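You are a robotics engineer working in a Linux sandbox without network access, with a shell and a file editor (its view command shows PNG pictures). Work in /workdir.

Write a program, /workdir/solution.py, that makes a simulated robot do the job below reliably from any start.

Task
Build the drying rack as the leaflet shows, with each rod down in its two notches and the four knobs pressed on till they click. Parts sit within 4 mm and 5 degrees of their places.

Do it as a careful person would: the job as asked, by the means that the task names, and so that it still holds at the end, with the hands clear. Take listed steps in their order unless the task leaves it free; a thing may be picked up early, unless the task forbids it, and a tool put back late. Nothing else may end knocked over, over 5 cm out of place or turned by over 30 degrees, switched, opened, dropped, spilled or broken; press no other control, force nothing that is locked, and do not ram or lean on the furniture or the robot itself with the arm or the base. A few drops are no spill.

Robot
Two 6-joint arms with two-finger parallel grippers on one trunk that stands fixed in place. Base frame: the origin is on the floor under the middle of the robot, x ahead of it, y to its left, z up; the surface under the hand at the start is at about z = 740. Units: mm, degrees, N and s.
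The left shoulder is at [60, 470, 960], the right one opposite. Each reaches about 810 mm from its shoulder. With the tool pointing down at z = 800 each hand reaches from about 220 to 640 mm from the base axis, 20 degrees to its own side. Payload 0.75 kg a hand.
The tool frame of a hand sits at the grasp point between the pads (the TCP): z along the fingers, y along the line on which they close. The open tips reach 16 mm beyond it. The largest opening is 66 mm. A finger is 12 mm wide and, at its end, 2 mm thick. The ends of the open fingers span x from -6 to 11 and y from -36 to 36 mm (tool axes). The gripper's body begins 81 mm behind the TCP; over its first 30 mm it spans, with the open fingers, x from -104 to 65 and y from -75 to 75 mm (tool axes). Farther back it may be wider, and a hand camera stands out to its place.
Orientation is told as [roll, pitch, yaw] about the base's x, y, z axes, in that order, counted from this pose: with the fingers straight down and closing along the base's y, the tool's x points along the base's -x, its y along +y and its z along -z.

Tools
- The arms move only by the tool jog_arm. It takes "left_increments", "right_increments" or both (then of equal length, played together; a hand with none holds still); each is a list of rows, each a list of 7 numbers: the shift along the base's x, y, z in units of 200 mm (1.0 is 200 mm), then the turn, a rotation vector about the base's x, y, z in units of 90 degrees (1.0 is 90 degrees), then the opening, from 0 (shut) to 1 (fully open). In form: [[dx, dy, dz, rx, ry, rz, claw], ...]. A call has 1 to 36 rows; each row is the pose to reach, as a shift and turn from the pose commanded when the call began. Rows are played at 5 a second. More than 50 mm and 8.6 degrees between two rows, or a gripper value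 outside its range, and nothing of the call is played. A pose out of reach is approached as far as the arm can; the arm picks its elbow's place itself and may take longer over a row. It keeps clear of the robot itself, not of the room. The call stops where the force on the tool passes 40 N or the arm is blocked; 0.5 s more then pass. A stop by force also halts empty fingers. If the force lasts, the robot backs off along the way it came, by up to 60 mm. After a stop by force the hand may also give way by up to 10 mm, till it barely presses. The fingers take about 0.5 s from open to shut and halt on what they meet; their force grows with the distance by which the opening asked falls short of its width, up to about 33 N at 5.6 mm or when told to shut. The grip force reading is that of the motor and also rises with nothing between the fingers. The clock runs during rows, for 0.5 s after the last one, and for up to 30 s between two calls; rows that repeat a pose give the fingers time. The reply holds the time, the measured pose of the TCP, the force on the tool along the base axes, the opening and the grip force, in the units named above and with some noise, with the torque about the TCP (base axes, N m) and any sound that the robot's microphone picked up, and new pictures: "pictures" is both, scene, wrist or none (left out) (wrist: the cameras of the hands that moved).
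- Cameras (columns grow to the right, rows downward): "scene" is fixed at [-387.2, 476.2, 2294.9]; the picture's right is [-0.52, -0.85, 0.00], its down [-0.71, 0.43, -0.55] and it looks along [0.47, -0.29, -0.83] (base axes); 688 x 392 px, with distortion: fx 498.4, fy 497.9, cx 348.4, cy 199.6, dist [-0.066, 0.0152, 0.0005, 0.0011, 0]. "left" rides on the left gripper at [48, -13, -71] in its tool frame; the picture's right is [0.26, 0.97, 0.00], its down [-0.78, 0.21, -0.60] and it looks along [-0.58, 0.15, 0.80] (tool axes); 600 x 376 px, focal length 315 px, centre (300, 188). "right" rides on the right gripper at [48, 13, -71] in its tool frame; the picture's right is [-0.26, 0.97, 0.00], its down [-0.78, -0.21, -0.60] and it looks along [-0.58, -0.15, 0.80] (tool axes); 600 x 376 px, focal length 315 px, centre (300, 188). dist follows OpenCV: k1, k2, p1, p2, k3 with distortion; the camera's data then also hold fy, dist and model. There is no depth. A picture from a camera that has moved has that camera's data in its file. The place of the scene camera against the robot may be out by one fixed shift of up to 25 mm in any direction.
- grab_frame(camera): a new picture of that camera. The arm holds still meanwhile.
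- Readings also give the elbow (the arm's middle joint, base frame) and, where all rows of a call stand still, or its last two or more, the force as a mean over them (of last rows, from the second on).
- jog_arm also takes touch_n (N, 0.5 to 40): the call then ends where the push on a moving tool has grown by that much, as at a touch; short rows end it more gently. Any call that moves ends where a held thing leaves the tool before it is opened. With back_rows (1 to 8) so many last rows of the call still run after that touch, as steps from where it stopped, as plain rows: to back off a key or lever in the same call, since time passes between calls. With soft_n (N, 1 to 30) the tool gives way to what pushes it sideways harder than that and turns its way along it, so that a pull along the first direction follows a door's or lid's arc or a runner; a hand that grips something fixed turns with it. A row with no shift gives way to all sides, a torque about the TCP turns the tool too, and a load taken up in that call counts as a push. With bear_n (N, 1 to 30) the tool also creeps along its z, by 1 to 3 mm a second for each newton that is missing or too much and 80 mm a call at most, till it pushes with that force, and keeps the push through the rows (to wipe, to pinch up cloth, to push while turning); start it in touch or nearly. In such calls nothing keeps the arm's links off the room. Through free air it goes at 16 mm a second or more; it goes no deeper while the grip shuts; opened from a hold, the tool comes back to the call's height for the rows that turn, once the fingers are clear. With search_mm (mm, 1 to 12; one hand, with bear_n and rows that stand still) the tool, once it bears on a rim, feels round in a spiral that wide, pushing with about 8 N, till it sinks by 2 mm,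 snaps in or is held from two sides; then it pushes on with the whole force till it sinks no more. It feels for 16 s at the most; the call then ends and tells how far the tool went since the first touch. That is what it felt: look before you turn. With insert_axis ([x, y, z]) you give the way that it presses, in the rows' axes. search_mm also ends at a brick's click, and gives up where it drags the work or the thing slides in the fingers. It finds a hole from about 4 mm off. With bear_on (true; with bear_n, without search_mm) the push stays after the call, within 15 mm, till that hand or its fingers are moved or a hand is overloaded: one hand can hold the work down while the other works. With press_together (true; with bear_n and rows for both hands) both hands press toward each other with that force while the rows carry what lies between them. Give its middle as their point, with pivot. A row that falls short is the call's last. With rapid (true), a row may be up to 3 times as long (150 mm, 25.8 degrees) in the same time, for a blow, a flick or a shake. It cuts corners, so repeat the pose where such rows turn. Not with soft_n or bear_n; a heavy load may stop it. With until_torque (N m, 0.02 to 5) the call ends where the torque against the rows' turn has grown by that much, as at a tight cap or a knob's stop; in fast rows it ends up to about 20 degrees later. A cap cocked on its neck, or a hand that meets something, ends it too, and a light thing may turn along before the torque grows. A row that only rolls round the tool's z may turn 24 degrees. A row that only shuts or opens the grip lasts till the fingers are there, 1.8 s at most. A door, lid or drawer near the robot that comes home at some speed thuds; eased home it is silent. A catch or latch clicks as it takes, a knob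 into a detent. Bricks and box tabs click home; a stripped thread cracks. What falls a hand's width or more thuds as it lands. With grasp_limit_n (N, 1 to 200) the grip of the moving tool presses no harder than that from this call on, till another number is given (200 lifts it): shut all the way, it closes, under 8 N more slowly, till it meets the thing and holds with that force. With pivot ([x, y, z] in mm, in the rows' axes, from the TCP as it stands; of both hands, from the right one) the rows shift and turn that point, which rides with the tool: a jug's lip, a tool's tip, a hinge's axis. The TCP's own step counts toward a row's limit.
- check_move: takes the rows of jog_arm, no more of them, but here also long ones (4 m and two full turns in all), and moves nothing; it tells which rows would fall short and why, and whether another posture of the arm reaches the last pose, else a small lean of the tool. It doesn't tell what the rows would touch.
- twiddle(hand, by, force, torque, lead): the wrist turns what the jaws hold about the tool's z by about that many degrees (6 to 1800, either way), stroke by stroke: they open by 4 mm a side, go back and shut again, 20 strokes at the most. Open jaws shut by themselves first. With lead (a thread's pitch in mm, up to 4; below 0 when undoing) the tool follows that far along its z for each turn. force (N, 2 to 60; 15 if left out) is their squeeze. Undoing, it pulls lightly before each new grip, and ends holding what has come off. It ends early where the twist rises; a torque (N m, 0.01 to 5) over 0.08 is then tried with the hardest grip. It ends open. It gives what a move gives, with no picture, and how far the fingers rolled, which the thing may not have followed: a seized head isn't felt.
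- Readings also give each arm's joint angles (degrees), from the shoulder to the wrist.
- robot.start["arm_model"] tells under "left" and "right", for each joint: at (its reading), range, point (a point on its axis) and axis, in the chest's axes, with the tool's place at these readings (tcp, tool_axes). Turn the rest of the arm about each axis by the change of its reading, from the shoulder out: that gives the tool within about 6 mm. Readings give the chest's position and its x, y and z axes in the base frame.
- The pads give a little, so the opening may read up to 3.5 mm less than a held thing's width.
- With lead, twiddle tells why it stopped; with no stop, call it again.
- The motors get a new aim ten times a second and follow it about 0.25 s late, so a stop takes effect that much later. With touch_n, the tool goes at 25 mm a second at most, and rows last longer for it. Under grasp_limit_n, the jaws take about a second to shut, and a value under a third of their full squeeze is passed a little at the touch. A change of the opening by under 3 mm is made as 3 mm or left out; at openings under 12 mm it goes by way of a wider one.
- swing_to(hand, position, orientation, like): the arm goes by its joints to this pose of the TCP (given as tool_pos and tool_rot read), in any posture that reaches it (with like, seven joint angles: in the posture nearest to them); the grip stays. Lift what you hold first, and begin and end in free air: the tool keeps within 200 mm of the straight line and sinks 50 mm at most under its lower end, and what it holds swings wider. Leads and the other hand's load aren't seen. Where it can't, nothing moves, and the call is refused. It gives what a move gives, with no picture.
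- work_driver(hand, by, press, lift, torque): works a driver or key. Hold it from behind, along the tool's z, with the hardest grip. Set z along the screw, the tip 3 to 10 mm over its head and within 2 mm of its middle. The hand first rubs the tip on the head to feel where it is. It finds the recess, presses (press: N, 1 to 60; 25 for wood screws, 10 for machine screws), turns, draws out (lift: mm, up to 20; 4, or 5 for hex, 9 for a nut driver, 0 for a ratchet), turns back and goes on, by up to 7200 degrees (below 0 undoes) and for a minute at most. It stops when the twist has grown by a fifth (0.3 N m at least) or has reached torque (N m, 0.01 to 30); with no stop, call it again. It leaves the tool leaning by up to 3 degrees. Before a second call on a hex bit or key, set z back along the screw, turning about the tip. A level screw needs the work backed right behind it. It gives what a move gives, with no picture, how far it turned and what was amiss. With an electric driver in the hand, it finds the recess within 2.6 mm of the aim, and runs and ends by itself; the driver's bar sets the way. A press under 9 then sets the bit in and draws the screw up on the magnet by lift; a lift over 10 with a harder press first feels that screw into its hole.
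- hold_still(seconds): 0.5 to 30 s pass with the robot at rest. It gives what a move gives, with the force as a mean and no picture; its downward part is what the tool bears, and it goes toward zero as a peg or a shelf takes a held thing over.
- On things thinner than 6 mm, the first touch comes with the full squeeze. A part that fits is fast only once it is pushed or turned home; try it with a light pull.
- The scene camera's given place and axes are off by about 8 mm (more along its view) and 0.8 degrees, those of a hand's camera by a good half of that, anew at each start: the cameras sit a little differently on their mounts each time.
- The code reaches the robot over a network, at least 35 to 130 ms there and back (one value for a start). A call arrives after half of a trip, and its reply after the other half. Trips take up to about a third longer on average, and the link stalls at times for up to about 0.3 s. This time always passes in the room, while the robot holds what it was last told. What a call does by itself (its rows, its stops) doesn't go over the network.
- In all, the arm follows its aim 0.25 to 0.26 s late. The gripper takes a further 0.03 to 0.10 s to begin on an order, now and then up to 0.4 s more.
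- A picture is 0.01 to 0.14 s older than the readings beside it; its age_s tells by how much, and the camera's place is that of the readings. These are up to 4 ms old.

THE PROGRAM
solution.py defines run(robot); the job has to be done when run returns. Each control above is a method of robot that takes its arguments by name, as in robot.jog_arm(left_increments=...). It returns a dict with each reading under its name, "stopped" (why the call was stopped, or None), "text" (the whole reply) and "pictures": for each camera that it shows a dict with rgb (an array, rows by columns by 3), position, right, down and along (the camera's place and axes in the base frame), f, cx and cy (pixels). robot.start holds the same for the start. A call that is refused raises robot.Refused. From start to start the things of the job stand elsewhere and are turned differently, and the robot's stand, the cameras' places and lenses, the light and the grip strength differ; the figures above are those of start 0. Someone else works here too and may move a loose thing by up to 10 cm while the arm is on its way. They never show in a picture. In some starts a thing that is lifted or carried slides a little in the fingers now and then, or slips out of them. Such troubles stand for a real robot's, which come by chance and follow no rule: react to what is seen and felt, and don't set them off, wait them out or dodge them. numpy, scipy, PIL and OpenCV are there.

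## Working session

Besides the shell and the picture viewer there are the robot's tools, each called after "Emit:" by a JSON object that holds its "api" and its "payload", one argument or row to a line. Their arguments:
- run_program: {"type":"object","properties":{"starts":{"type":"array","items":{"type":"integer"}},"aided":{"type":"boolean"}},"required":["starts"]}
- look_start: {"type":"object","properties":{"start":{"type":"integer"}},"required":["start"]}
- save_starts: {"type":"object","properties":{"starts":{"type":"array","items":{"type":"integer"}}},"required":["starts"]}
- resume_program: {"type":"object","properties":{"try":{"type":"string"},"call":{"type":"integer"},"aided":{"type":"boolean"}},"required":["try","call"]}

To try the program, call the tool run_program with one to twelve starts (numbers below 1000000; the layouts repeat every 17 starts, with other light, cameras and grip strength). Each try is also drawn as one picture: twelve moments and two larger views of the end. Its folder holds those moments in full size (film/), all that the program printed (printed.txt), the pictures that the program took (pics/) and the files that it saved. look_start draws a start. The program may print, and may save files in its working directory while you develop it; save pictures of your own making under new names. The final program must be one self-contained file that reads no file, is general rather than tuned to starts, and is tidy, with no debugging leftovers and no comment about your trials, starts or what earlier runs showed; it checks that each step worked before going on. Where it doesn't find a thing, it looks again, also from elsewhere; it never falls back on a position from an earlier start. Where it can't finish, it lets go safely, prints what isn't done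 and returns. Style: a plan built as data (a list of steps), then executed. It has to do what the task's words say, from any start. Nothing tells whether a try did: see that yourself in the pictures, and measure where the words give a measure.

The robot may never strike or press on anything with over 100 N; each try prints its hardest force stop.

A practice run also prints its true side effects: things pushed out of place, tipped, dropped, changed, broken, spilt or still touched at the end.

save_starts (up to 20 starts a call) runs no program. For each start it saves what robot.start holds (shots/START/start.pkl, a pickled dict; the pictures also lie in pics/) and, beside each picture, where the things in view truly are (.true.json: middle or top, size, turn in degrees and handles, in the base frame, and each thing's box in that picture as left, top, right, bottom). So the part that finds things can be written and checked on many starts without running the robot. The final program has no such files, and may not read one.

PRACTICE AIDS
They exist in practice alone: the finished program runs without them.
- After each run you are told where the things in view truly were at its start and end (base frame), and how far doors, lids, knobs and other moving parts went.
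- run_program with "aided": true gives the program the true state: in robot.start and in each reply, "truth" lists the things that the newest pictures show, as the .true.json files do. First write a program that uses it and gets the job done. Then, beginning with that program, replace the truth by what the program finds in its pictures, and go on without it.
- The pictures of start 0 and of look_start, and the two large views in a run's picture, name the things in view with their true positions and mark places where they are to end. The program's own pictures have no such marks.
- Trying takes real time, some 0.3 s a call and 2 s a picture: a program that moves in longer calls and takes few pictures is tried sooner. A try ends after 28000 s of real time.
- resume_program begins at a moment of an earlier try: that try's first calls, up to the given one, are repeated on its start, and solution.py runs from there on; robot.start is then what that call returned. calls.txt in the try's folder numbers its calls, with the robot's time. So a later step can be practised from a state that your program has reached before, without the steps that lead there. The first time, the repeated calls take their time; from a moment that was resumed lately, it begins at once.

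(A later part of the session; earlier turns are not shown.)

```bash
cd /workdir && ls && wc -l src/*.py dev/hooks.py && cat dev/hooks.py
```

```text
dev
pics
runs
shots
solution.py
src
src_v1
src_v2
src_v3
src_v4
src_v5
start0
   417 src/s1.py
   250 src/s2.py
   122 src/s3.py
   351 src/s4.py
   351 src/s5.py
   175 src/s6.py
   168 src/s7.py
   311 src/s8.py
   282 src/s9.py
   164 dev/hooks.py
  2591 total
# ======== practice hooks
import sys,time,pickle,os,faulthandler,traceback,io,types,collections
sys.path.insert(0,'/workdir/dev')
import dbg
CONFIG={'last':None,'resume':None,'limit':3000}
_S=types.SimpleNamespace(**{k:v for k,v in globals().items()})
_m=types.ModuleType('sol'); sys.modules['sol']=_m
for _k,_v in list(globals().items()):
    if isinstance(_v,type) and _v.__module__==__name__: _v.__module__='sol'; setattr(_m,_k,_v)
_G={'n':0,'t0':time.time(),'log':None,'sim':0,'ring':collections.deque(maxlen=10),'truth':collections.deque(maxlen=12),'robot':0.}
_SH={s.name:s for s in (BASE,LEAFLET,POST,RAIL,KNOB,ROD)}
def L(*a):
    if _G['log'] is None: _G['log']=open('dev.txt','w')
    print(f"[{_G['n']} {time.time()-_G['t0']:.0f}s]",*a,file=_G['log'],flush=True)
class _P(pickle.Pickler):
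    def persistent_id(s,o):
        if any(o is v for v in _SH.values()): return o.name
        if o is _G.get('rob'): return 'robot'
class _U(pickle.Unpickler):
    def persistent_load(s,p): return _G.get('rob') if p=='robot' else _SH[p]
def _dumps(o): b=io.BytesIO(); _P(b).dump(o); return b.getvalue()
def _load(f): return _U(open(f,'rb')).load()
def _f(v): return np.array2string(np.asarray(v,float),precision=1,suppress_small=True,max_line_width=200)
def _wrap(cls,name,before=None,after=None):
    f=getattr(cls,name)
    def g(s,*a,**k):
        c=before(s,*a,**k) if before else None; t=time.time(); r=f(s,*a,**k)
        if after: after(s,r,time.time()-t,*a,**k)
        return r
    setattr(cls,name,g)
def _call(s,r,dt,control,**k):
    _G['n']+=1; _G['robot']+=dt
    if time.time()-_G['t0']>CONFIG['limit']-60: raise SystemError('time limit')
    if control=='grab_frame' and r.get('truth'):
        T=r['truth']; _G['truth'].append((_G['n'],T['things'] if isinstance(T,dict) else T))
    if control=='grab_frame': _G['ring'].append((_G['n'],k['camera'],_dumps(s.world),r['pictures'][k['camera']])); return
    _G['sim']=r['time_s']; _G['last']=r; h=k.get('hand') or ('left' if 'left_increments' in k else 'right')
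    extra=[l for l in r['text'].split('\n') if "joints allow" not in l and not l.startswith(("left_","right_",'chest','time_s','stops so far'))]
    L(f"  {control[:3]} {h[0]} {len(k.get(h+'_increments',[]))}r",_f(origin(s.tool(h))),'F',_f(r[h+'_contact_force']),'gap',r[h+'_finger_gap'],f'push {s.push[h]:.0f}' if s.push[h] else '',*extra)
_wrap(Driver,'call',None,_call)
def _play0(s,h,aims): _G['j0']=(s.world.arms[h].joints.copy(),None if s.aim[h] is None else s.aim[h].copy(),_G['sim'])
def _play1(s,r,dt,h,aims):
    with open('joints.pkl','ab') as f: pickle.dump((_G['n'],h,_G['j0'],np.array(aims),s.world.arms[h].joints.copy(),s.push[h],bool(s.world.held(h)),_G['sim'],dt,_G['last'][h+'_contact_force']),f)
_wrap(Driver,'play',_play0,_play1)
def _look(s,r,dt,name):
    pic,m=r; w=s.world; txt=' '.join(f'{b.shape.name[:3]}{w.bodies.index(b)-7}:{v:.2f}' for b,v in m.items())
    L(f'  look {name}',txt)
    for h in HANDS:
        p=w.held(h)
        if p in m: L('    held',_f(origin(p.frame)),_f(p.frame[:3,:3]@p.shape.axis*57.3),'sd vs base',_f(np.sqrt(w.uncertainty(p,w.base).diagonal())))
    os.makedirs('ov',exist_ok=True); cv2.imwrite(f"ov/{_G['n']:04d}.jpg",dbg.overlay(_S,w,pic,f"{_G['n']} {name[0]} {txt}"),[1,88])
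_wrap(Driver,'look',None,_look)
_wrap(Driver,'travel',None,lambda s,r,dt,h,g,*a: L(f' travel {h} {r}',_f(g),'err',_f(s.world.arms[h].posture()-g),f'{dt:.1f}s'))
_wrap(Driver,'settle',None,lambda s,r,dt,h,g,pts,*a: L(f' settle {h} miss',_f((place(g,pts)-place(s.tool(h),pts)).ravel()),_f(step_to(s.tool(h),g)[3:])))
def _dumpfind(w,shapes,pics,low,high,level=TABLE):
    if _G['n']<90 and not CONFIG['resume']: return
    ps=[dict(rgb=cv2.imencode('.png',p.rgb)[1],frame=p.frame,focal=p.focal,centre=p.centre,free=cv2.imencode('.png',p.free)[1],hiding=p.hiding,scene=p.scene) for p in pics]
    open(f"find{_G['n']}.pkl",'wb').write(_dumps((w,shapes,ps,low,high,level,_G['truth'])))
def _found(s,r,dt,shapes,*a):
    L(f' found {dt:.1f}s',*[f"| {sh.name} {su:.2f} {_f(origin(f))} {_f(f[:3,:3]@sh.axis*10)}" for su,sh,f in r][:20])
    try:
        known=[origin(s.frame(p)) for p in s.known()]; seen={}
        for n,T in _G['truth']:
            for t in T:
                if any(sh.name in t['name'] for sh in shapes) and 'centre' in t and min(norm(k-t['centre']) for k in known)>8: seen[tuple(t['centre'])]=f"| {n}: {t['centre']} y{t.get('yaw')} t{t.get('tilt')}"
        if _G['n']>=90 or CONFIG['resume']: L('   TRUTH',*list(seen.values())[-4:])
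    except Exception as e: L('truth?',repr(e))
_wrap(World,'find_parts',_dumpfind,_found)
_call0=Driver.call
def _dropcall(s,control,**k):
    st=_G.get('step'); plan=_G.get('drops',{})
    if control=='jog_arm' and st in plan:
        h='left' if 'left_increments' in k else 'right'; rows=k[h+'_increments']; held=[x for x in HANDS if s.world.held(x)]
        if held and len(rows)>=10 and s.claw[held[0]]==0 and _G['rnd'].rand()<(0.55 if held[0]==h else 0.12):
            del plan[st]; g=held[0]; L('FORCED DROP',g,s.world.held(g).shape.name)
            if g==h:
                n=_G['rnd'].randint(3,len(rows)-3); rows=[list(r) for r in rows[:n+2]]
                for r in rows[n:]: r[6]=0.7
                _call0(s,control,**{**k,h+'_increments':rows})
            else: _call0(s,control,pictures='none',**{g+'_increments':[[0]*6+[0.7]]*3})
            r=_call0(s,control,pictures='none',**{g+'_increments':[[0]*7]*4}); r['stopped']='forced drop'; s.aim[g]=None; return r
    return _call0(s,control,**k)
Driver.call=_dropcall
_wrap(World,'forget',lambda s,p: L(' FORGET',p.shape.name,s.bodies.index(p)-7))
_wrap(Handler,'take',lambda s,h,p,c: L(f'TAKE {h} {p.shape.name}{s.world.bodies.index(p)-7} cost {c.cost:.1f} q',_f(c.joints),'part',_f(origin(s.world.frame(p))),_f(s.world.frame(p)[:3,2]*10)))
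_wrap(Handler,'lower',lambda s,h,g,f: L('LOWER',_f(step_to(g,s.driver.tool(h))),'goal',_f(origin(g))),lambda s,r,dt,h,g,f: L(f'LOWERED left {r:.1f}',_f(step_to(g,s.driver.tool(h)))))
_wrap(Handler,'press',lambda s,*a: L('PRESS'))
_wrap(Handler,'straighten',lambda s,h,k,l: L('STRAIGHTEN',h,_f(l),*_true()),lambda s,r,dt,h,k,l: L('STRAIGHTENED',*_leans(),*_true()))
def _leans():
    b=_G['b']; return ['lean']+[_f(b.lean(c)[:2]) for c in CORNERS if (KNOB,c) in b.fitted]
def _true():
    base=None; out={}
    for n,T in _G['truth']:
        for t in T:
            if 'base' in t['name']: base=pose(t['centre'],turn(Z*(t['yaw']+90)))
    if base is None: return []
    for n,T in _G['truth']:
        for t in T:
            if 'knob' in t['name'] and t['centre'][2]>930:
                p=place(inverse(base),t['centre'])[:2]; c=tuple(np.sign(p).astype(int)); out[c]=f"{n}:{_f(p-BASE.SOCKETS[c][:2])}"
    return ['TRUE']+[out.get(c,'-') for c in CORNERS]
_wrap(Handler,'set_down',lambda s,*a: L('SETDOWN'))
_wrap(Builder,'misfit',None,lambda s,r,dt,st,p: L(f'MISFIT {p.shape.name} {r:.1f}'))
_wrap(Planner,'meeting',None,lambda s,r,dt,*a,**k: L(f' meeting {dt:.1f}s',*((f'{r.cost:.1f}',_f(r.giver_joints),_f(r.choice.joints),_f(origin(r.choice.tool))) if r else [None])))
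_wrap(Scout,'study',None,lambda s,r,dt,k: L('STUDIED',k.shape.name,*((_f(origin(k.frame)),_f(k.frame[:3,:3]@k.shape.axis*10)) if k.frame is not None else ['GONE'])))
def _init(s,*a):
    Exception.__init__(s,*a); L('MISHAP',*a); print(_G['n'],end=' ')
    pickle.dump(list(_G['ring']),open(f"ring{_G['n']}.pkl",'wb'))
Mishap.__init__=_init
def _save(b):
    lens={h:(p.rgb,p.tones,p.classes,p.hiding,p.scene) for h,p in b.planner.lenses.items()}
    for p in b.planner.lenses.values(): p.rgb=p.tones=p.classes=p.hiding=p.scene=None
    open(f"state{_G['n']}.pkl",'wb').write(_dumps(b))
    for h,p in b.planner.lenses.items(): p.rgb,p.tones,p.classes,p.hiding,p.scene=lens[h]
def _report(b):
    w=b.world; L('   ',*_leans(),*_true())
    for (sh,spot),p in list(b.fitted.items())[-1:]:
        f=inverse(w.base.frame)@w.frame(p); L('   fitted',sh.name,spot,_f(origin(f)),_f(f[:3,:3]@sh.axis*57.3))
def _step(s,st):
    _G['b']=s; _G['step']=PLAN.index(st); _save(s); L('STEP',PLAN.index(st),describe(st),'base',s.world.base.frame is not None and _f(origin(s.world.base.frame)),f"sim {_G['sim']:.0f} robot {_G['robot']:.0f}s")
    if CONFIG['last'] is not None and PLAN.index(st)>CONFIG['last']: raise SystemError('last step')
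_wrap(Builder,'carry_out',_step,lambda s,r,dt,st:_report(s))
def _trick(name):
    T=_G.get('tricks',{})
    if T.get(name)==_G.get('step'): del T[name]; L('TRICK',name); return True
_fetch0=Handler.fetch
def _fetch(s,shape,hand,goals):
    p=_fetch0(s,shape,hand,goals)
    if _trick('setdown'): s.set_down(p); p=_fetch0(s,shape,hand,goals)
    return p
Handler.fetch=_fetch
_lower0=Handler.lower
def _lower(s,h,g,f):
    if f is FITTINGS[KNOB] and _trick('loose'): f=f._replace(push=3.)
    return _lower0(s,h,g,f)
Handler.lower=_lower
_carry0=Builder.carry_out
def _carry(s,st):
    _G['step']=PLAN.index(st); _G['b']=s
    if not s.unsettled and _trick('lean'):
        R=_G['rnd']; c=CORNERS[R.randint(4)]; way=heading(R.choice([90*c[1],90*c[1],-90*c[1],0,180]))*5; w=s.world; k=s.fitted[KNOB,c]; h=HAND_AT[c[1]]
        L('  push',c,_f(way)); keep=(w.sway,w.assume,s.scout.look); looks=[s.scout.look]
        w.sway=w.assume=lambda *a: None; s.scout.look=lambda h: looks.pop()(h) if looks else None
        try: s.handler.straighten(h,k,-way)
        finally: del w.sway,w.assume,s.scout.look
        s.scout.rest_both(); w.sway(0.4)
    _carry0(s,st)
Builder.carry_out=_carry
_run=run
def run(robot):
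    global Builder
    exec(CONFIG.get('code',''),globals())
    faulthandler.dump_traceback_later(CONFIG['limit'],exit=True,file=open('watchdog.txt','w')); _G['rob']=robot; _G['t0']=time.time()
    _G['rnd']=R=np.random.RandomState(int(abs(sum(robot.start['left_tool_pos'])*1e3+sum(robot.start['left_joint angles'])*77))%10**8+CONFIG.get('seed',0))
    _G['drops']=dict.fromkeys(eval(CONFIG.get('drops','[]'))); L('DROPS',list(_G['drops']))
    _G['tricks']=eval(CONFIG.get('tricks','{}')); L('TRICKS',_G['tricks'])
    try:
        if CONFIG['resume']:
            b=_load(CONFIG['resume']); _G['n']=int(CONFIG['resume'].split('state')[-1][:-4]); b.driver.take_in(robot.start); Builder=lambda robot: b
        _run(robot)
    except Exception:
        L(traceback.format_exc()); print(traceback.format_exc()[-300:])
    print('calls',_G['n'],'real',round(time.time()-_G['t0']),'robot',round(_G['robot']),'sim',_G['sim'])
    faulthandler.cancel_dump_traceback_later()
```

```bash
cd /workdir && cat src/s8.py
```

```text
from s7 import *


# ---------------------------------------------------------------- handling the parts

# How deep a part goes in, over how much of that its seat guides it, the hardest push on it,
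# and how near to its seat it may be let go.
Fitting = namedtuple("Fitting", "depth guide push slack")
FITTINGS = {POST: Fitting(22.0, 18.0, 24.0, 2.8), RAIL: Fitting(30.0, 26.0, 18.0, 2.8),
            KNOB: Fitting(10.0, 6.0, 54.0, 6.5), ROD: Fitting(9.0, 0.0, 0.0, 2.8)}
ON_TABLE = Fitting(0.0, 0.0, 3.0, 0.0)
HARDEST_PUSH = 33.0
HOVER = 16.0


def alike(shape, frame):
    """All the frames in which a part fills the same seat."""
    frames = spun(shape, frame)
    if shape in (RAIL, ROD):
        frames = np.concatenate([frames, frames @ turned((Z if shape is RAIL else Y) * 180)])
    return frames


def aligned(shape, frame, seat):
    """The frame that fills the seat and is turned least from the part's present one."""
    if not shape.round:
        return min(alike(shape, seat), key=lambda goal: norm(step_to(frame, goal)[3:]))
    axis = seat[:3, 2] * (np.sign(seat[:3, 2] @ frame[:3, 2]) if shape is ROD else 1)
    return pose(origin(seat), turn(turn_between(frame[:3, 2], axis)) @ frame[:3, :3])


class Handler:
    """Picks parts up, passes them between the hands and lets them down."""

    def __init__(self, world, planner, driver, scout):
        self.world, self.planner, self.driver, self.scout = world, planner, driver, scout
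        self.unseen = 0

    def in_hand(self):
        return next(filter(None, map(self.world.held, HANDS)), None)

    def lose(self, part, how):
        self.world.forget(part)
        raise Mishap(f"the {part.shape.name} {how}")

    def take(self, hand, part, choice):
        """Grips a part, from the table or from the other hand, and checks that it is held."""
        world, driver, arm = self.world, self.driver, self.world.arms[hand]
        giver = part.parent.hand if isinstance(part.parent, Arm) else None
        grip = inverse(world.frame(part)) @ choice.tool
        driver.set_gap(hand, open_gap(part.shape))
        self.scout.reach(hand, nearest_posture(hand, backed(choice.tool, BACK_OFF), choice.joints))
        world.loosen(part, spread(0.5, 0.4))
        for distance in (14.0, 0.0):
            if self.scout.look(hand)[1].get(part, 1.0) < 0.45:
                if giver:
                    raise Mishap(f"the {part.shape.name} has shifted in the fingers")
                self.lose(part, "is not where it was")
            driver.slide(hand, backed(world.frame(part) @ grip, distance), 10.0 if distance else 4.0)
            driver.settle(hand, backed(world.frame(part) @ grip, distance), [PAD], *(
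                (2.5, 4.0) if distance else (1.4, 1.4)))
        driver.set_gap(hand, 0)
        if abs(arm.gap - 2 * part.shape.radius + 1.5) > 3.5:
            driver.set_gap(hand, open_gap(part.shape))
            if giver:
                raise Mishap(f"the {part.shape.name} is not between the fingers")
            self.lose(part, "is not between the fingers")
        world.attach(part, arm)
        world.loosen(part, spread((0.7, 1.5, 0.7), (2, 1.5, 2)))
        self.centre_between_pads(part)
        if giver:
            driver.set_gap(giver, open_gap(part.shape))
            driver.slide(giver, backed(driver.tool(giver), BACK_OFF))
        else:
            driver.slide(hand, shifted(driver.tool(hand), Z * RISE))
        self.check_grip(hand)

    def centre_between_pads(self, part):
        axis = part.frame[:3, :3] @ part.shape.axis
        held_at = origin(part.frame) + axis * (axis @ (PAD - origin(part.frame)))
        square = swung(part.frame, turn_between(axis, axis * [1, 0, 1]), held_at)
        arm = lever(origin(part.frame) - held_at)
        self.world.assume(part, shifted(square, -Y * held_at[1]), arm @ spread((30, 0.4, 30), (1, 30, 1)) @ arm.T)

    def holds(self, hand):
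        part = self.world.held(hand)
        return part is not None and self.world.arms[hand].gap > 2 * part.shape.radius - 5

    def feel_grip(self, hand):
        if self.world.held(hand) and not self.holds(hand):
            self.lose(self.world.held(hand), "has slipped out")

    def check_grip(self, hand):
        """Makes sure that the part is still in the hand, and measures how it sits there."""
        world, part = self.world, self.world.held(hand)
        self.feel_grip(hand)
        world.loosen(part, world.play(part) / 30)
        self.scout.look(hand)

    def available(self, shape):
        """The loose parts of a shape, looked for if there are none; those astray come first."""
        world = self.world
        for slopes in ((65, 85), (45, 60)):
            if not world.loose(shape):
                self.scout.survey(slopes, astray=True)
        if not world.loose(shape):
            raise Mishap(f"no {shape.name} is to be found")
        return sorted(world.loose(shape), key=lambda part: not part.astray)

    def options(self, parts, prospects):
        """The ways to pick one of these parts up: what is astray first, then the roomy and cheap ways."""
        groups = [[part for part in parts if part.astray == astray] for astray in (True, False)]
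        for group, margin in itertools.product(groups, (1.5, -1.5)):
            options = []
            for part, picker in itertools.product(group, HANDS):
                choices = self.planner.pickups(picker, part, margin)
                costs = choices.cost + prospects[picker] + norm(origin(part.frame) - SHOULDER[picker]) / 1000
                options += [(part, picker, grip, Choice(costs[grip], choices.tool[grip], choices.joints[grip]))
                            for grip in cheapest(costs, 24 // len(group))]
            yield from sorted(options, key=lambda option: option[3].cost)[:30]

    def pick_up(self, parts, hand, prospects, direct):
        """Takes the part, by the hand and grip, that promises the easiest way to its place."""
        for part, picker, grip, choice in self.options(parts, prospects):
            if part.shape is KNOB and not part.studied:
                self.scout.study(part)
                self.scout.look_for_lost()
                return
            passed = picker != hand or direct[grip] > prospects[hand][grip]
            if self.planner.way_out(picker, part, choice) and (not passed or self.planner.meeting(
                    picker, part, GRIPS[part.shape].tool[grip], prospects[OTHER[picker]])):
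                self.scout.rest(OTHER[picker])
                self.take(picker, part, choice)
                return
        self.lose(parts[0], "lies where no hand can get hold of it")

    def hand_over(self, part, prospects):
        """Passes a held part to the other hand, in the air."""
        giver = part.parent.hand
        taker = OTHER[giver]
        meeting = self.planner.meeting(giver, part, inverse(part.frame), prospects[taker])
        if meeting is None:
            self.set_down(part)
            raise Mishap(f"the {part.shape.name} cannot be passed on from this grip")
        self.scout.reach(giver, meeting.giver_joints)
        self.check_grip(giver)
        if part.shape is not KNOB:
            self.watch(part, points_along(part.shape, self.world.frame(part)), 1)
        meeting = self.planner.meeting(giver, part, inverse(part.frame), prospects[taker],
                                       self.world.frame(part)[None], margin=15.0)
        if meeting:
            self.take(taker, part, meeting.choice)
            self.scout.rest(giver)

    def fetch(self, shape, hand, goals):
        """Gets a part into the hand, gripped so that it can be left at one of the goal frames."""
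        for _ in range(10):
            part = self.in_hand()
            if part is None:
                parts = self.available(shape)
                self.pick_up(parts, hand, *self.planner.prospects(hand, parts[0], goals))
            elif part.shape is not shape:
                self.set_down(part)
            elif part.parent.hand == hand and np.isfinite(self.planner.delivery(part, goals).cost):
                return part
            else:
                self.hand_over(part, self.planner.prospects(hand, part, goals)[0])
        raise Mishap(f"no {shape.name} could be brought to the {hand} hand")

    def carry(self, part, goals, height):
        """Brings a held part to this height over the best of the goal frames; gives that one."""
        hand, choice = part.parent.hand, self.planner.delivery(part, goals)
        if not np.isfinite(choice.cost):
            raise Mishap(f"the {part.shape.name} cannot be left there with this grip")
        goal = choice.tool @ part.frame
        self.scout.reach(hand, nearest_posture(hand, shifted(choice.tool, Z * (height + 4)), choice.joints))
        return goal

    def watch(self, part, targets, count, drop=0.0):
        """Has the free hand look at these points till the held part matches so many times in a row."""
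        hand, keep_clear, matched = part.parent.hand, [], 0
        lowered = shifted(self.driver.tool(hand), -Z * drop)
        for tool in (lowered, backed(lowered, BACK_OFF)) if drop else ():
            posture = nearest_posture(hand, tool, self.world.arms[hand].posture())
            centres, radii = arm_balls(hand, posture, self.planner.carried(hand))
            keep_clear.append((hand, balls(centres[0], radii), pose()))
        for _, matches in self.scout.views(OTHER[hand], targets, (150, 200, 260, 330), (20, 32, 45, 60),
                                           count + 4, 25.0, keep_clear):
            self.feel_grip(hand)
            if part in matches:
                matched = matched + 1 if matches[part] > 0.62 else 0
            if matched == count:
                self.unseen = 0
                return
        self.unseen += 1
        raise Mishap(f"the other hand does not make out the {part.shape.name}")

    def lower(self, hand, goal, fitting):
        """Takes the tool down to a frame in short steps, harder where it sticks; gives the height left."""
        driver, clicks = self.driver, self.driver.clicks
        push, guided, left = 0.0, False, np.inf

        def height():
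            return origin(driver.tool(hand) - goal)[2]

        for _ in range(26):
            before = height()
            if not guided and before < fitting.guide:
                guided, goal = True, shifted(goal, origin(driver.tool(hand) - goal) * [1, 1, 0])
            step = np.clip(before + 0.5, 0.5, 2.0 if push else 9.0 if guided else 5.0)
            driver.slide(hand, shifted(goal, Z * (before - step)), 2.5, push)
            self.feel_grip(hand)
            left = min(left, height())
            if driver.clicks > clicks or driver.force[hand] > HARDEST_PUSH:
                break
            if before - height() < 0.3 * step or left < 0.5:
                home = left < 1.5 and fitting is not FITTINGS[KNOB]
                if push >= (min(fitting.push, 6) if home or left > fitting.depth - 2 else fitting.push):
                    break
                push = min(push + (6 if driver.force[hand] < 22 else 3), fitting.push)
        driver.slide(hand, shifted(driver.tool(hand), Z * (left - height())))
        return left

    def let_go(self, hand, shape):
        world, driver, part = self.world, self.driver, self.world.held(hand)
        driver.set_gap(hand, open_gap(shape))
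        world.shake(world.arms[hand], 0.5, 1.5)
        if part:
            world.attach(part, None)
            world.loosen(part, spread(2, 3))
        driver.slide(hand, backed(driver.tool(hand), BACK_OFF), 8.0)

    def hover(self, hand, knob, tools, costs, gap):
        """Brings a hand over the best of these tool frames at a fitted knob; gives that one."""
        scene = Scene(self.planner.obstacles(hand, other_arm=False, without=[knob]))
        reach_costs, joints = self.planner.rate(hand, tools, gap, scene, rise=RISE)
        best = np.argmin(reach_costs + costs)
        if not np.isfinite(reach_costs[best]):
            raise Mishap("the knob is out of reach")
        tool = inverse(self.world.base.frame) @ tools[best]
        self.driver.set_gap(hand, max(gap, open_gap(KNOB)))
        self.scout.reach(hand, nearest_posture(hand, shifted(tools[best], Z * RISE), joints[best]))
        self.scout.look(hand)
        return self.world.base.frame @ tool

    def press(self, hand, knob, seat):
        """Presses a knob that sits loose on its tenon down with the shut fingertips."""
        driver = self.driver
        leans = np.array([pose(Z * KNOB.length / 2, turn(Y * lean) @ TOOL_DOWN) for lean in range(-45, 46, 15)])
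        tools = (spun(KNOB, seat)[:, None] @ leans @ pose((-3.4, 0, -TIP))).reshape(-1, 4, 4)
        goal = self.hover(hand, knob, tools, 6 * tools[:, 2, 2], 0.0)
        driver.set_gap(hand, 0)
        over = shifted(goal, Z * (FITTINGS[KNOB].depth + 4))
        driver.slide(hand, over, 5.0)
        driver.settle(hand, over, [PAD], 1.5, 2.0)
        self.lower(hand, goal, FITTINGS[KNOB])
        driver.slide(hand, shifted(driver.tool(hand), Z * RISE))
        driver.set_gap(hand, open_gap(KNOB))

    def straighten(self, hand, knob, lean):
        """Stands up a post whose knob leans out this far: the fingers shut where the knob belongs."""
        world, driver = self.world, self.driver
        seat, gap = pose(origin(world.frame(knob)) - lean), open_gap(KNOB) + 2 * norm(lean)
        tools = (spun(KNOB, seat)[:, None] @ GRIPS[KNOB].tool).reshape(-1, 4, 4)
        askew = 1 - (tools[:, :3, 1] @ unit(lean)) ** 2
        goal = self.hover(hand, knob, tools, 30 * askew + np.tile(GRIPS[KNOB].cost, len(SPINS)), gap)
        driver.slide(hand, goal, 6.0)
        driver.settle(hand, goal, [PAD], 0.8, 2.0)
        driver.set_gap(hand, 0)
        across = driver.tool(hand)[:3, 1]
        centred = shifted(world.frame(knob), across * (across @ origin(driver.tool(hand) - world.frame(knob))))
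        world.sway(2.0, [SIDE[hand]])
        world.assume(knob, inverse(world.base.frame) @ centred, spread(1.0, 30))
        driver.set_gap(hand, gap)
        driver.slide(hand, shifted(driver.tool(hand), Z * RISE), 8.0)
        self.scout.look(hand)

    def set_down(self, part):
        """Lays a held part on a free spot of the table."""
        world, hand, shape = self.world, part.parent.hand, part.shape
        scene = Scene(self.planner.obstacles(hand, other_arm=False))
        goals = []
        for x, y, yaw, rest in itertools.product(range(320, 560, 70), range(200, 530, 40), (0, 90, 180, 270),
                                                 shape.rests[:2 if shape is KNOB else 4]):
            frame = pose((x, SIDE[hand] * y, TABLE + shape.radius), turn(Z * yaw) @ rest)
            own = part_balls(shape, frame)
            if (scene.distance(own[:, :3], 50) > 45).all():
                goals.append(spun(shape, shifted(frame, Z * BOARD))[::2])
        if not goals:
            raise Mishap("there is no free place on the table")
        goal = self.carry(part, np.concatenate(goals), HOVER)
        self.lower(hand, shifted(goal, -Z * (BOARD + 1)) @ inverse(part.frame), ON_TABLE)
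        self.let_go(hand, shape)
        self.unseen, part.studied = 0, False
        if self.scout.look(hand)[1].get(part, 0) < 0.6:
            self.lose(part, "has not stayed where it was laid")

    def get_clear(self, hand):
        """Frees a hand after a mishap: it opens if it is empty, and draws back from what is near."""
        world, driver, planner = self.world, self.driver, self.planner
        arm, part = world.arms[hand], world.held(hand)
        if driver.aim[hand] is None and abs(arm.joints[4]) > 5:
            driver.swing(hand, arm.joints)
        if not part and driver.claw[hand] == 0:
            driver.set_gap(hand, min(arm.gap + GRIP_ROOM, FULL_GAP))
        tool, scene = driver.tool(hand), Scene(planner.obstacles(hand))
        ways = np.array([tool, shifted(tool, Z * RISE) if part else backed(tool, BACK_OFF)])
        joints = [nearest_posture(hand, way, arm.posture()) for way in ways]
        here, there = clearance(hand, joints, planner.carried(hand), scene)
        if (part or here < 15) and there > min(here, 15) - 1:
            driver.slide(hand, ways[1], 5.0)
```

```bash
cd /workdir && cat src/s9.py
```

```text
from s8 import *


# ---------------------------------------------------------------- the plan

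Step = namedtuple("Step", "action shape spot hand", defaults=(None, None, None))
CORNERS = ((1, -1), (-1, -1), (1, 1), (-1, 1))
HAND_AT = {1: "left", -1: "right"}
TRIES_PER_STEP = 8
MOST_LEAN, MOST_MISFIT = 1.9, 3.5

PLAN = ([Step("get bearings"), Step("find the parts")]
        + [Step("fit", POST, corner, HAND_AT[corner[1]]) for corner in CORNERS]
        + [Step("fit", RAIL, side, HAND_AT[side]) for side in (-1, 1)]
        + [Step("fit", KNOB, corner, HAND_AT[corner[1]]) for corner in CORNERS]
        + [Step("fit", ROD, notch, "right") for notch in RAIL.NOTCHES[::-1]]
        + [Step("inspect the rack")])


def describe(step):
    return f"fit the {step.shape.name} at {step.spot}" if step.shape else step.action


class Builder:
    """Carries out the steps of the plan and checks each."""

    def __init__(self, robot):
        self.world = World()
        self.planner = Planner(self.world)
        self.driver = Driver(robot, self.world, self.planner)
        self.scout = Scout(self.world, self.planner, self.driver)
        self.handler = Handler(self.world, self.planner, self.driver, self.scout)
        self.finished, self.fitted = set(), {}
        self.unsettled, self.clicks_before = False, 0

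    def left_to_do(self):
        return [step for step in PLAN if step not in self.finished]

    def carry_out(self, step):
        if self.unsettled:
            self.recover()
        self.unsettled = True
        if step.action == "fit":
            self.fit(step)
        else:
            {"get bearings": self.scout.get_bearings, "find the parts": self.scout.survey,
             "inspect the rack": self.inspect}[step.action]()
        self.finished.add(step)
        self.unsettled = False

    def recover(self):
        """Gets both arms clear after a mishap, and finds out how things stand."""
        if self.world.base.frame is None:
            return
        self.world.sway(0.7)
        for hand in filter(self.world.held, HANDS):
            if not self.handler.holds(hand):
                self.world.forget(self.world.held(hand))
        for hand in sorted(HANDS, key=lambda hand: self.world.held(hand) is not None):
            self.handler.get_clear(hand)
        self.scout.rest_both()
        self.scout.check_base()
        for hand in filter(self.world.held, HANDS):
            if self.handler.unseen > 1:
                self.handler.set_down(self.world.held(hand))
            else:
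                self.handler.check_grip(hand)
        self.scout.look_for_lost()

    def seat(self, step):
        """The frame of a part in its place, and the points where it goes in."""
        base = self.world.base.frame

        def fitted(shape, spot):
            return self.world.frame(self.fitted[shape, spot])

        if step.shape is POST:
            socket = BASE.SOCKETS[step.spot]
            return base @ pose(socket + Z * (BASE.TOP + POST.length / 2)), place(base, [socket + Z * BASE.RIM])
        if step.shape is KNOB:
            tips = place(fitted(POST, step.spot), [Z * POST.length / 2])
            return pose(tips[0] + Z * 0.4, base[:3, :3]), tips
        if step.shape is RAIL:
            tips = np.array([place(fitted(POST, (end, step.spot)), Z * POST.length / 2) for end in (-1, 1)])
            return pose(tips.mean(0) - Z * 20, turn(Z * bearing(tips[1] - tips[0]))), tips
        rails = [fitted(RAIL, side) for side in (-1, 1)]
        notches = np.array([place(rail, (step.spot * np.sign(rail[:3, 0] @ base[:3, 0]), 0, 4.8)) for rail in rails])
        return along(notches[1] - notches[0], notches.mean(0)), notches + 5 * Z

    def offsets(self, step, part):
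        """The ways from their places to a part's ends and middle."""
        frame = self.world.frame(part)
        return points_along(part.shape, frame) - points_along(
            part.shape, aligned(part.shape, frame, self.seat(step)[0]))

    def misfit(self, step, part):
        return np.linalg.norm(self.offsets(step, part), axis=1).max()

    def line_up(self, step, part):
        """Brings a held part just over its seat, watched by the other hand; gives the tool's goal."""
        world, driver, depth = self.world, self.driver, FITTINGS[step.shape].depth

        def aim(height):
            seat, mouths = self.seat(step)
            tool = aligned(step.shape, world.frame(part), seat) @ inverse(part.frame)
            return shifted(tool, Z * (depth + height)), place(inverse(tool), mouths - Z * depth)

        targets = [mouth + Z * height for mouth in self.seat(step)[1] for height in (2, HOVER + 2, HOVER + 14)]
        self.handler.watch(part, targets, 2, depth + HOVER)
        driver.slide(step.hand, aim(9)[0], 4.0)
        driver.slide(step.hand, aim(4)[0], 2.0)
        for _ in range(3):
            if self.scout.look(OTHER[step.hand])[1].get(part, 1.0) < 0.45:
                raise Mishap(f"the {step.shape.name} has shifted in the fingers")
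            goal, points = aim(3)
            miss = place(goal, points) - place(driver.tool(step.hand), points)
            if np.linalg.norm(miss[:, :2], axis=1).max() < 0.9:
                break
            driver.settle(step.hand, goal, points, 0.7, 2.0)
        return aim(-depth)[0]

    def ease_in(self, step, rod):
        """Slides a rod whose shoulder has landed on a rail off it; gives the height left."""
        world, driver = self.world, self.driver
        for tries_left in (3, 2, 1, 0):
            world.loosen(rod, world.play(rod) / 10)
            self.scout.look(OTHER[step.hand])
            first, middle, last = self.offsets(step, rod)[:, 2]
            if max(first, last) < FITTINGS[ROD].slack or not tries_left:
                return max(first, last)
            aside = shifted(driver.tool(step.hand), 2.0 * world.frame(rod)[:3, 2] * np.sign(first - last))
            driver.slide(step.hand, shifted(aside, 0.5 * Z), 0.8)
            self.handler.lower(step.hand, shifted(aside, -Z * middle), FITTINGS[ROD])
            world.sway(0.4)

    def let_down(self, step, part):
        """Lowers a held part into its seat; where it catches, it is lifted and lined up again."""
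        world, driver, fitting = self.world, self.driver, FITTINGS[step.shape]
        for _ in range(3):
            self.handler.check_grip(step.hand)
            left = self.handler.lower(step.hand, self.line_up(step, part), fitting)
            world.loosen(world.base, world.play(world.base) / 25)
            world.sway(0.4, (-1, 1) if step.shape is ROD else [SIDE[step.hand]])
            if step.shape is ROD:
                left = self.ease_in(step, part)
            if left < fitting.slack or driver.clicks > self.clicks_before:
                return
            driver.slide(step.hand, shifted(driver.tool(step.hand), Z * (fitting.depth + HOVER - left)), 4.0)
        raise Mishap(f"the {step.shape.name} does not go in")

    def measure(self, step, part, doubt):
        """Measures a part afresh, starting from its seat; tells whether it shows there."""
        world, seat = self.world, self.seat(step)[0]
        world.put(part, inverse(world.base.frame) @ seat, doubt, world.base)
        supports = []
        for hand in (OTHER[step.hand], step.hand):
            self.scout.rest(OTHER[hand])
            supports += [matches.get(part, 0) for _, matches in self.scout.views(
                hand, points_along(step.shape, seat), (170, 230, 300), (20, 35, 50), 3)]
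            if max(supports, default=0) > 0.6:
                return True
        return False

    def check_seat(self, step, part):
        """Looks whether a part that has left the hand is in its seat, from more sides if in doubt."""
        world, limit = self.world, FITTINGS[step.shape].slack + 0.5
        world.put(part, inverse(world.base.frame) @ self.seat(step)[0], spread(1.0, 1.0), world.base)
        watched, own = (self.scout.look(hand)[1].get(part, 0) for hand in (OTHER[step.hand], step.hand))
        plain = watched > 0.6 and max(watched, own) > 0.75 and self.misfit(step, part) < limit - 0.8
        if plain or self.driver.clicks > self.clicks_before:
            return
        if not self.measure(step, part, spread(2.0, 2.0)):
            self.handler.lose(part, "is not in its seat")
        if self.misfit(step, part) > limit:
            world.attach(part, None)
            part.astray = True
            raise Mishap(f"the {step.shape.name} does not sit right")

    def lean(self, corner):
        """How far the knob at a corner stands to the side of its socket."""
        socket = place(self.world.base.frame, BASE.SOCKETS[corner])
        return (origin(self.world.frame(self.fitted[KNOB, corner])) - socket) * [1, 1, 0]

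    def true_up(self):
        """Stands up the posts that have been pushed to lean; tells whether there were any."""
        for count in range(4):
            corner = max(CORNERS, key=lambda corner: norm(self.lean(corner)))
            if norm(self.lean(corner)) < MOST_LEAN:
                return count > 0
            if self.handler.in_hand():
                self.handler.set_down(self.handler.in_hand())
            self.scout.rest(HAND_AT[-corner[1]])
            self.handler.straighten(HAND_AT[corner[1]], self.fitted[KNOB, corner], self.lean(corner))
        return True

    def put_in(self, step):
        """Fetches a part, leaves it in its seat and checks that it sits there."""
        handler, hand, fitting = self.handler, step.hand, FITTINGS[step.shape]
        self.scout.check_base()
        if step.shape is ROD and self.true_up():
            self.scout.rest_both()
        part = handler.fetch(step.shape, hand, alike(step.shape, self.seat(step)[0]))
        self.scout.check_base()
        handler.carry(part, alike(step.shape, self.seat(step)[0]), fitting.depth + HOVER)
        self.clicks_before = self.driver.clicks
        try:
            self.let_down(step, part)
        except Mishap:
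            if handler.holds(hand) and self.misfit(step, part) > fitting.slack:
                raise
        handler.let_go(hand, step.shape)
        self.check_seat(step, part)
        if step.shape is POST:
            upright = inverse(self.world.base.frame) @ self.seat(step)[0]
            self.world.assume(part, pose(origin(upright), part.frame[:3, :3]), spread((30, 30, 0.1), 30))
        self.fitted[step.shape, step.spot] = part

    def fit(self, step):
        if (step.shape, step.spot) not in self.fitted:
            self.put_in(step)
        if step.shape is KNOB and self.driver.clicks == self.clicks_before:
            self.handler.press(step.hand, self.fitted[KNOB, step.spot], self.seat(step)[0])
            if self.driver.clicks == self.clicks_before:
                raise Mishap("the knob has not clicked")
        self.scout.rest_both(OTHER[step.hand])

    def look_over(self):
        """Measures the whole rack with both hands; gives how well each part matched at best."""
        world, supports = self.world, Counter()
        world.sway(0.5)
        for part in self.fitted.values():
            world.loosen(part, world.play(part) / 40)
        for hand in HANDS:
            self.scout.rest(OTHER[hand])
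            targets = place(world.base.frame, [(x, y * SIDE[hand], 200) for x in (-90, 0, 90) for y in (0, 130)])
            for _, matches in self.scout.views(hand, targets, (230, 300), (20, 35, 50), 3, 40.0):
                supports |= Counter(matches)
        return supports

    def inspect(self):
        """Checks every part; leaning posts are stood up, and a rod out of its notches is laid in again."""
        world, supports = self.world, self.look_over()
        if self.true_up():
            supports = self.look_over()
        for step in (step for step in PLAN if step.shape):
            part = self.fitted[step.shape, step.spot]
            if supports[part] > 0.6 and self.misfit(step, part) < MOST_MISFIT - 0.5:
                continue
            if not self.measure(step, part, world.play(part) / 4) or self.misfit(step, part) > MOST_MISFIT:
                if step.shape is ROD:
                    self.finished.remove(step)
                    world.forget(self.fitted.pop((ROD, step.spot)))
                raise Mishap(f"the {step.shape.name} at {step.spot} is out of its place")
        self.scout.rest_both()

    def give_up(self):
        """Lays down what a hand still holds, and gets the hands clear."""
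        for _ in range(3):
            try:
                self.recover()
                if self.handler.in_hand():
                    self.handler.set_down(self.handler.in_hand())
                    self.scout.rest_both()
                return
            except Mishap as mishap:
                print("While letting go:", mishap)


def run(robot):
    builder, tries = Builder(robot), Counter()
    while builder.left_to_do() and tries[builder.left_to_do()[0]] < TRIES_PER_STEP:
        step = builder.left_to_do()[0]
        tries[step] += 1
        try:
            builder.carry_out(step)
        except Mishap as mishap:
            print(f"Trying again to {describe(step)}: {mishap}")
    if builder.left_to_do():
        builder.give_up()
        print("Not done:", "; ".join(map(describe, builder.left_to_do())))
    else:
        print("The rack is built.")
```

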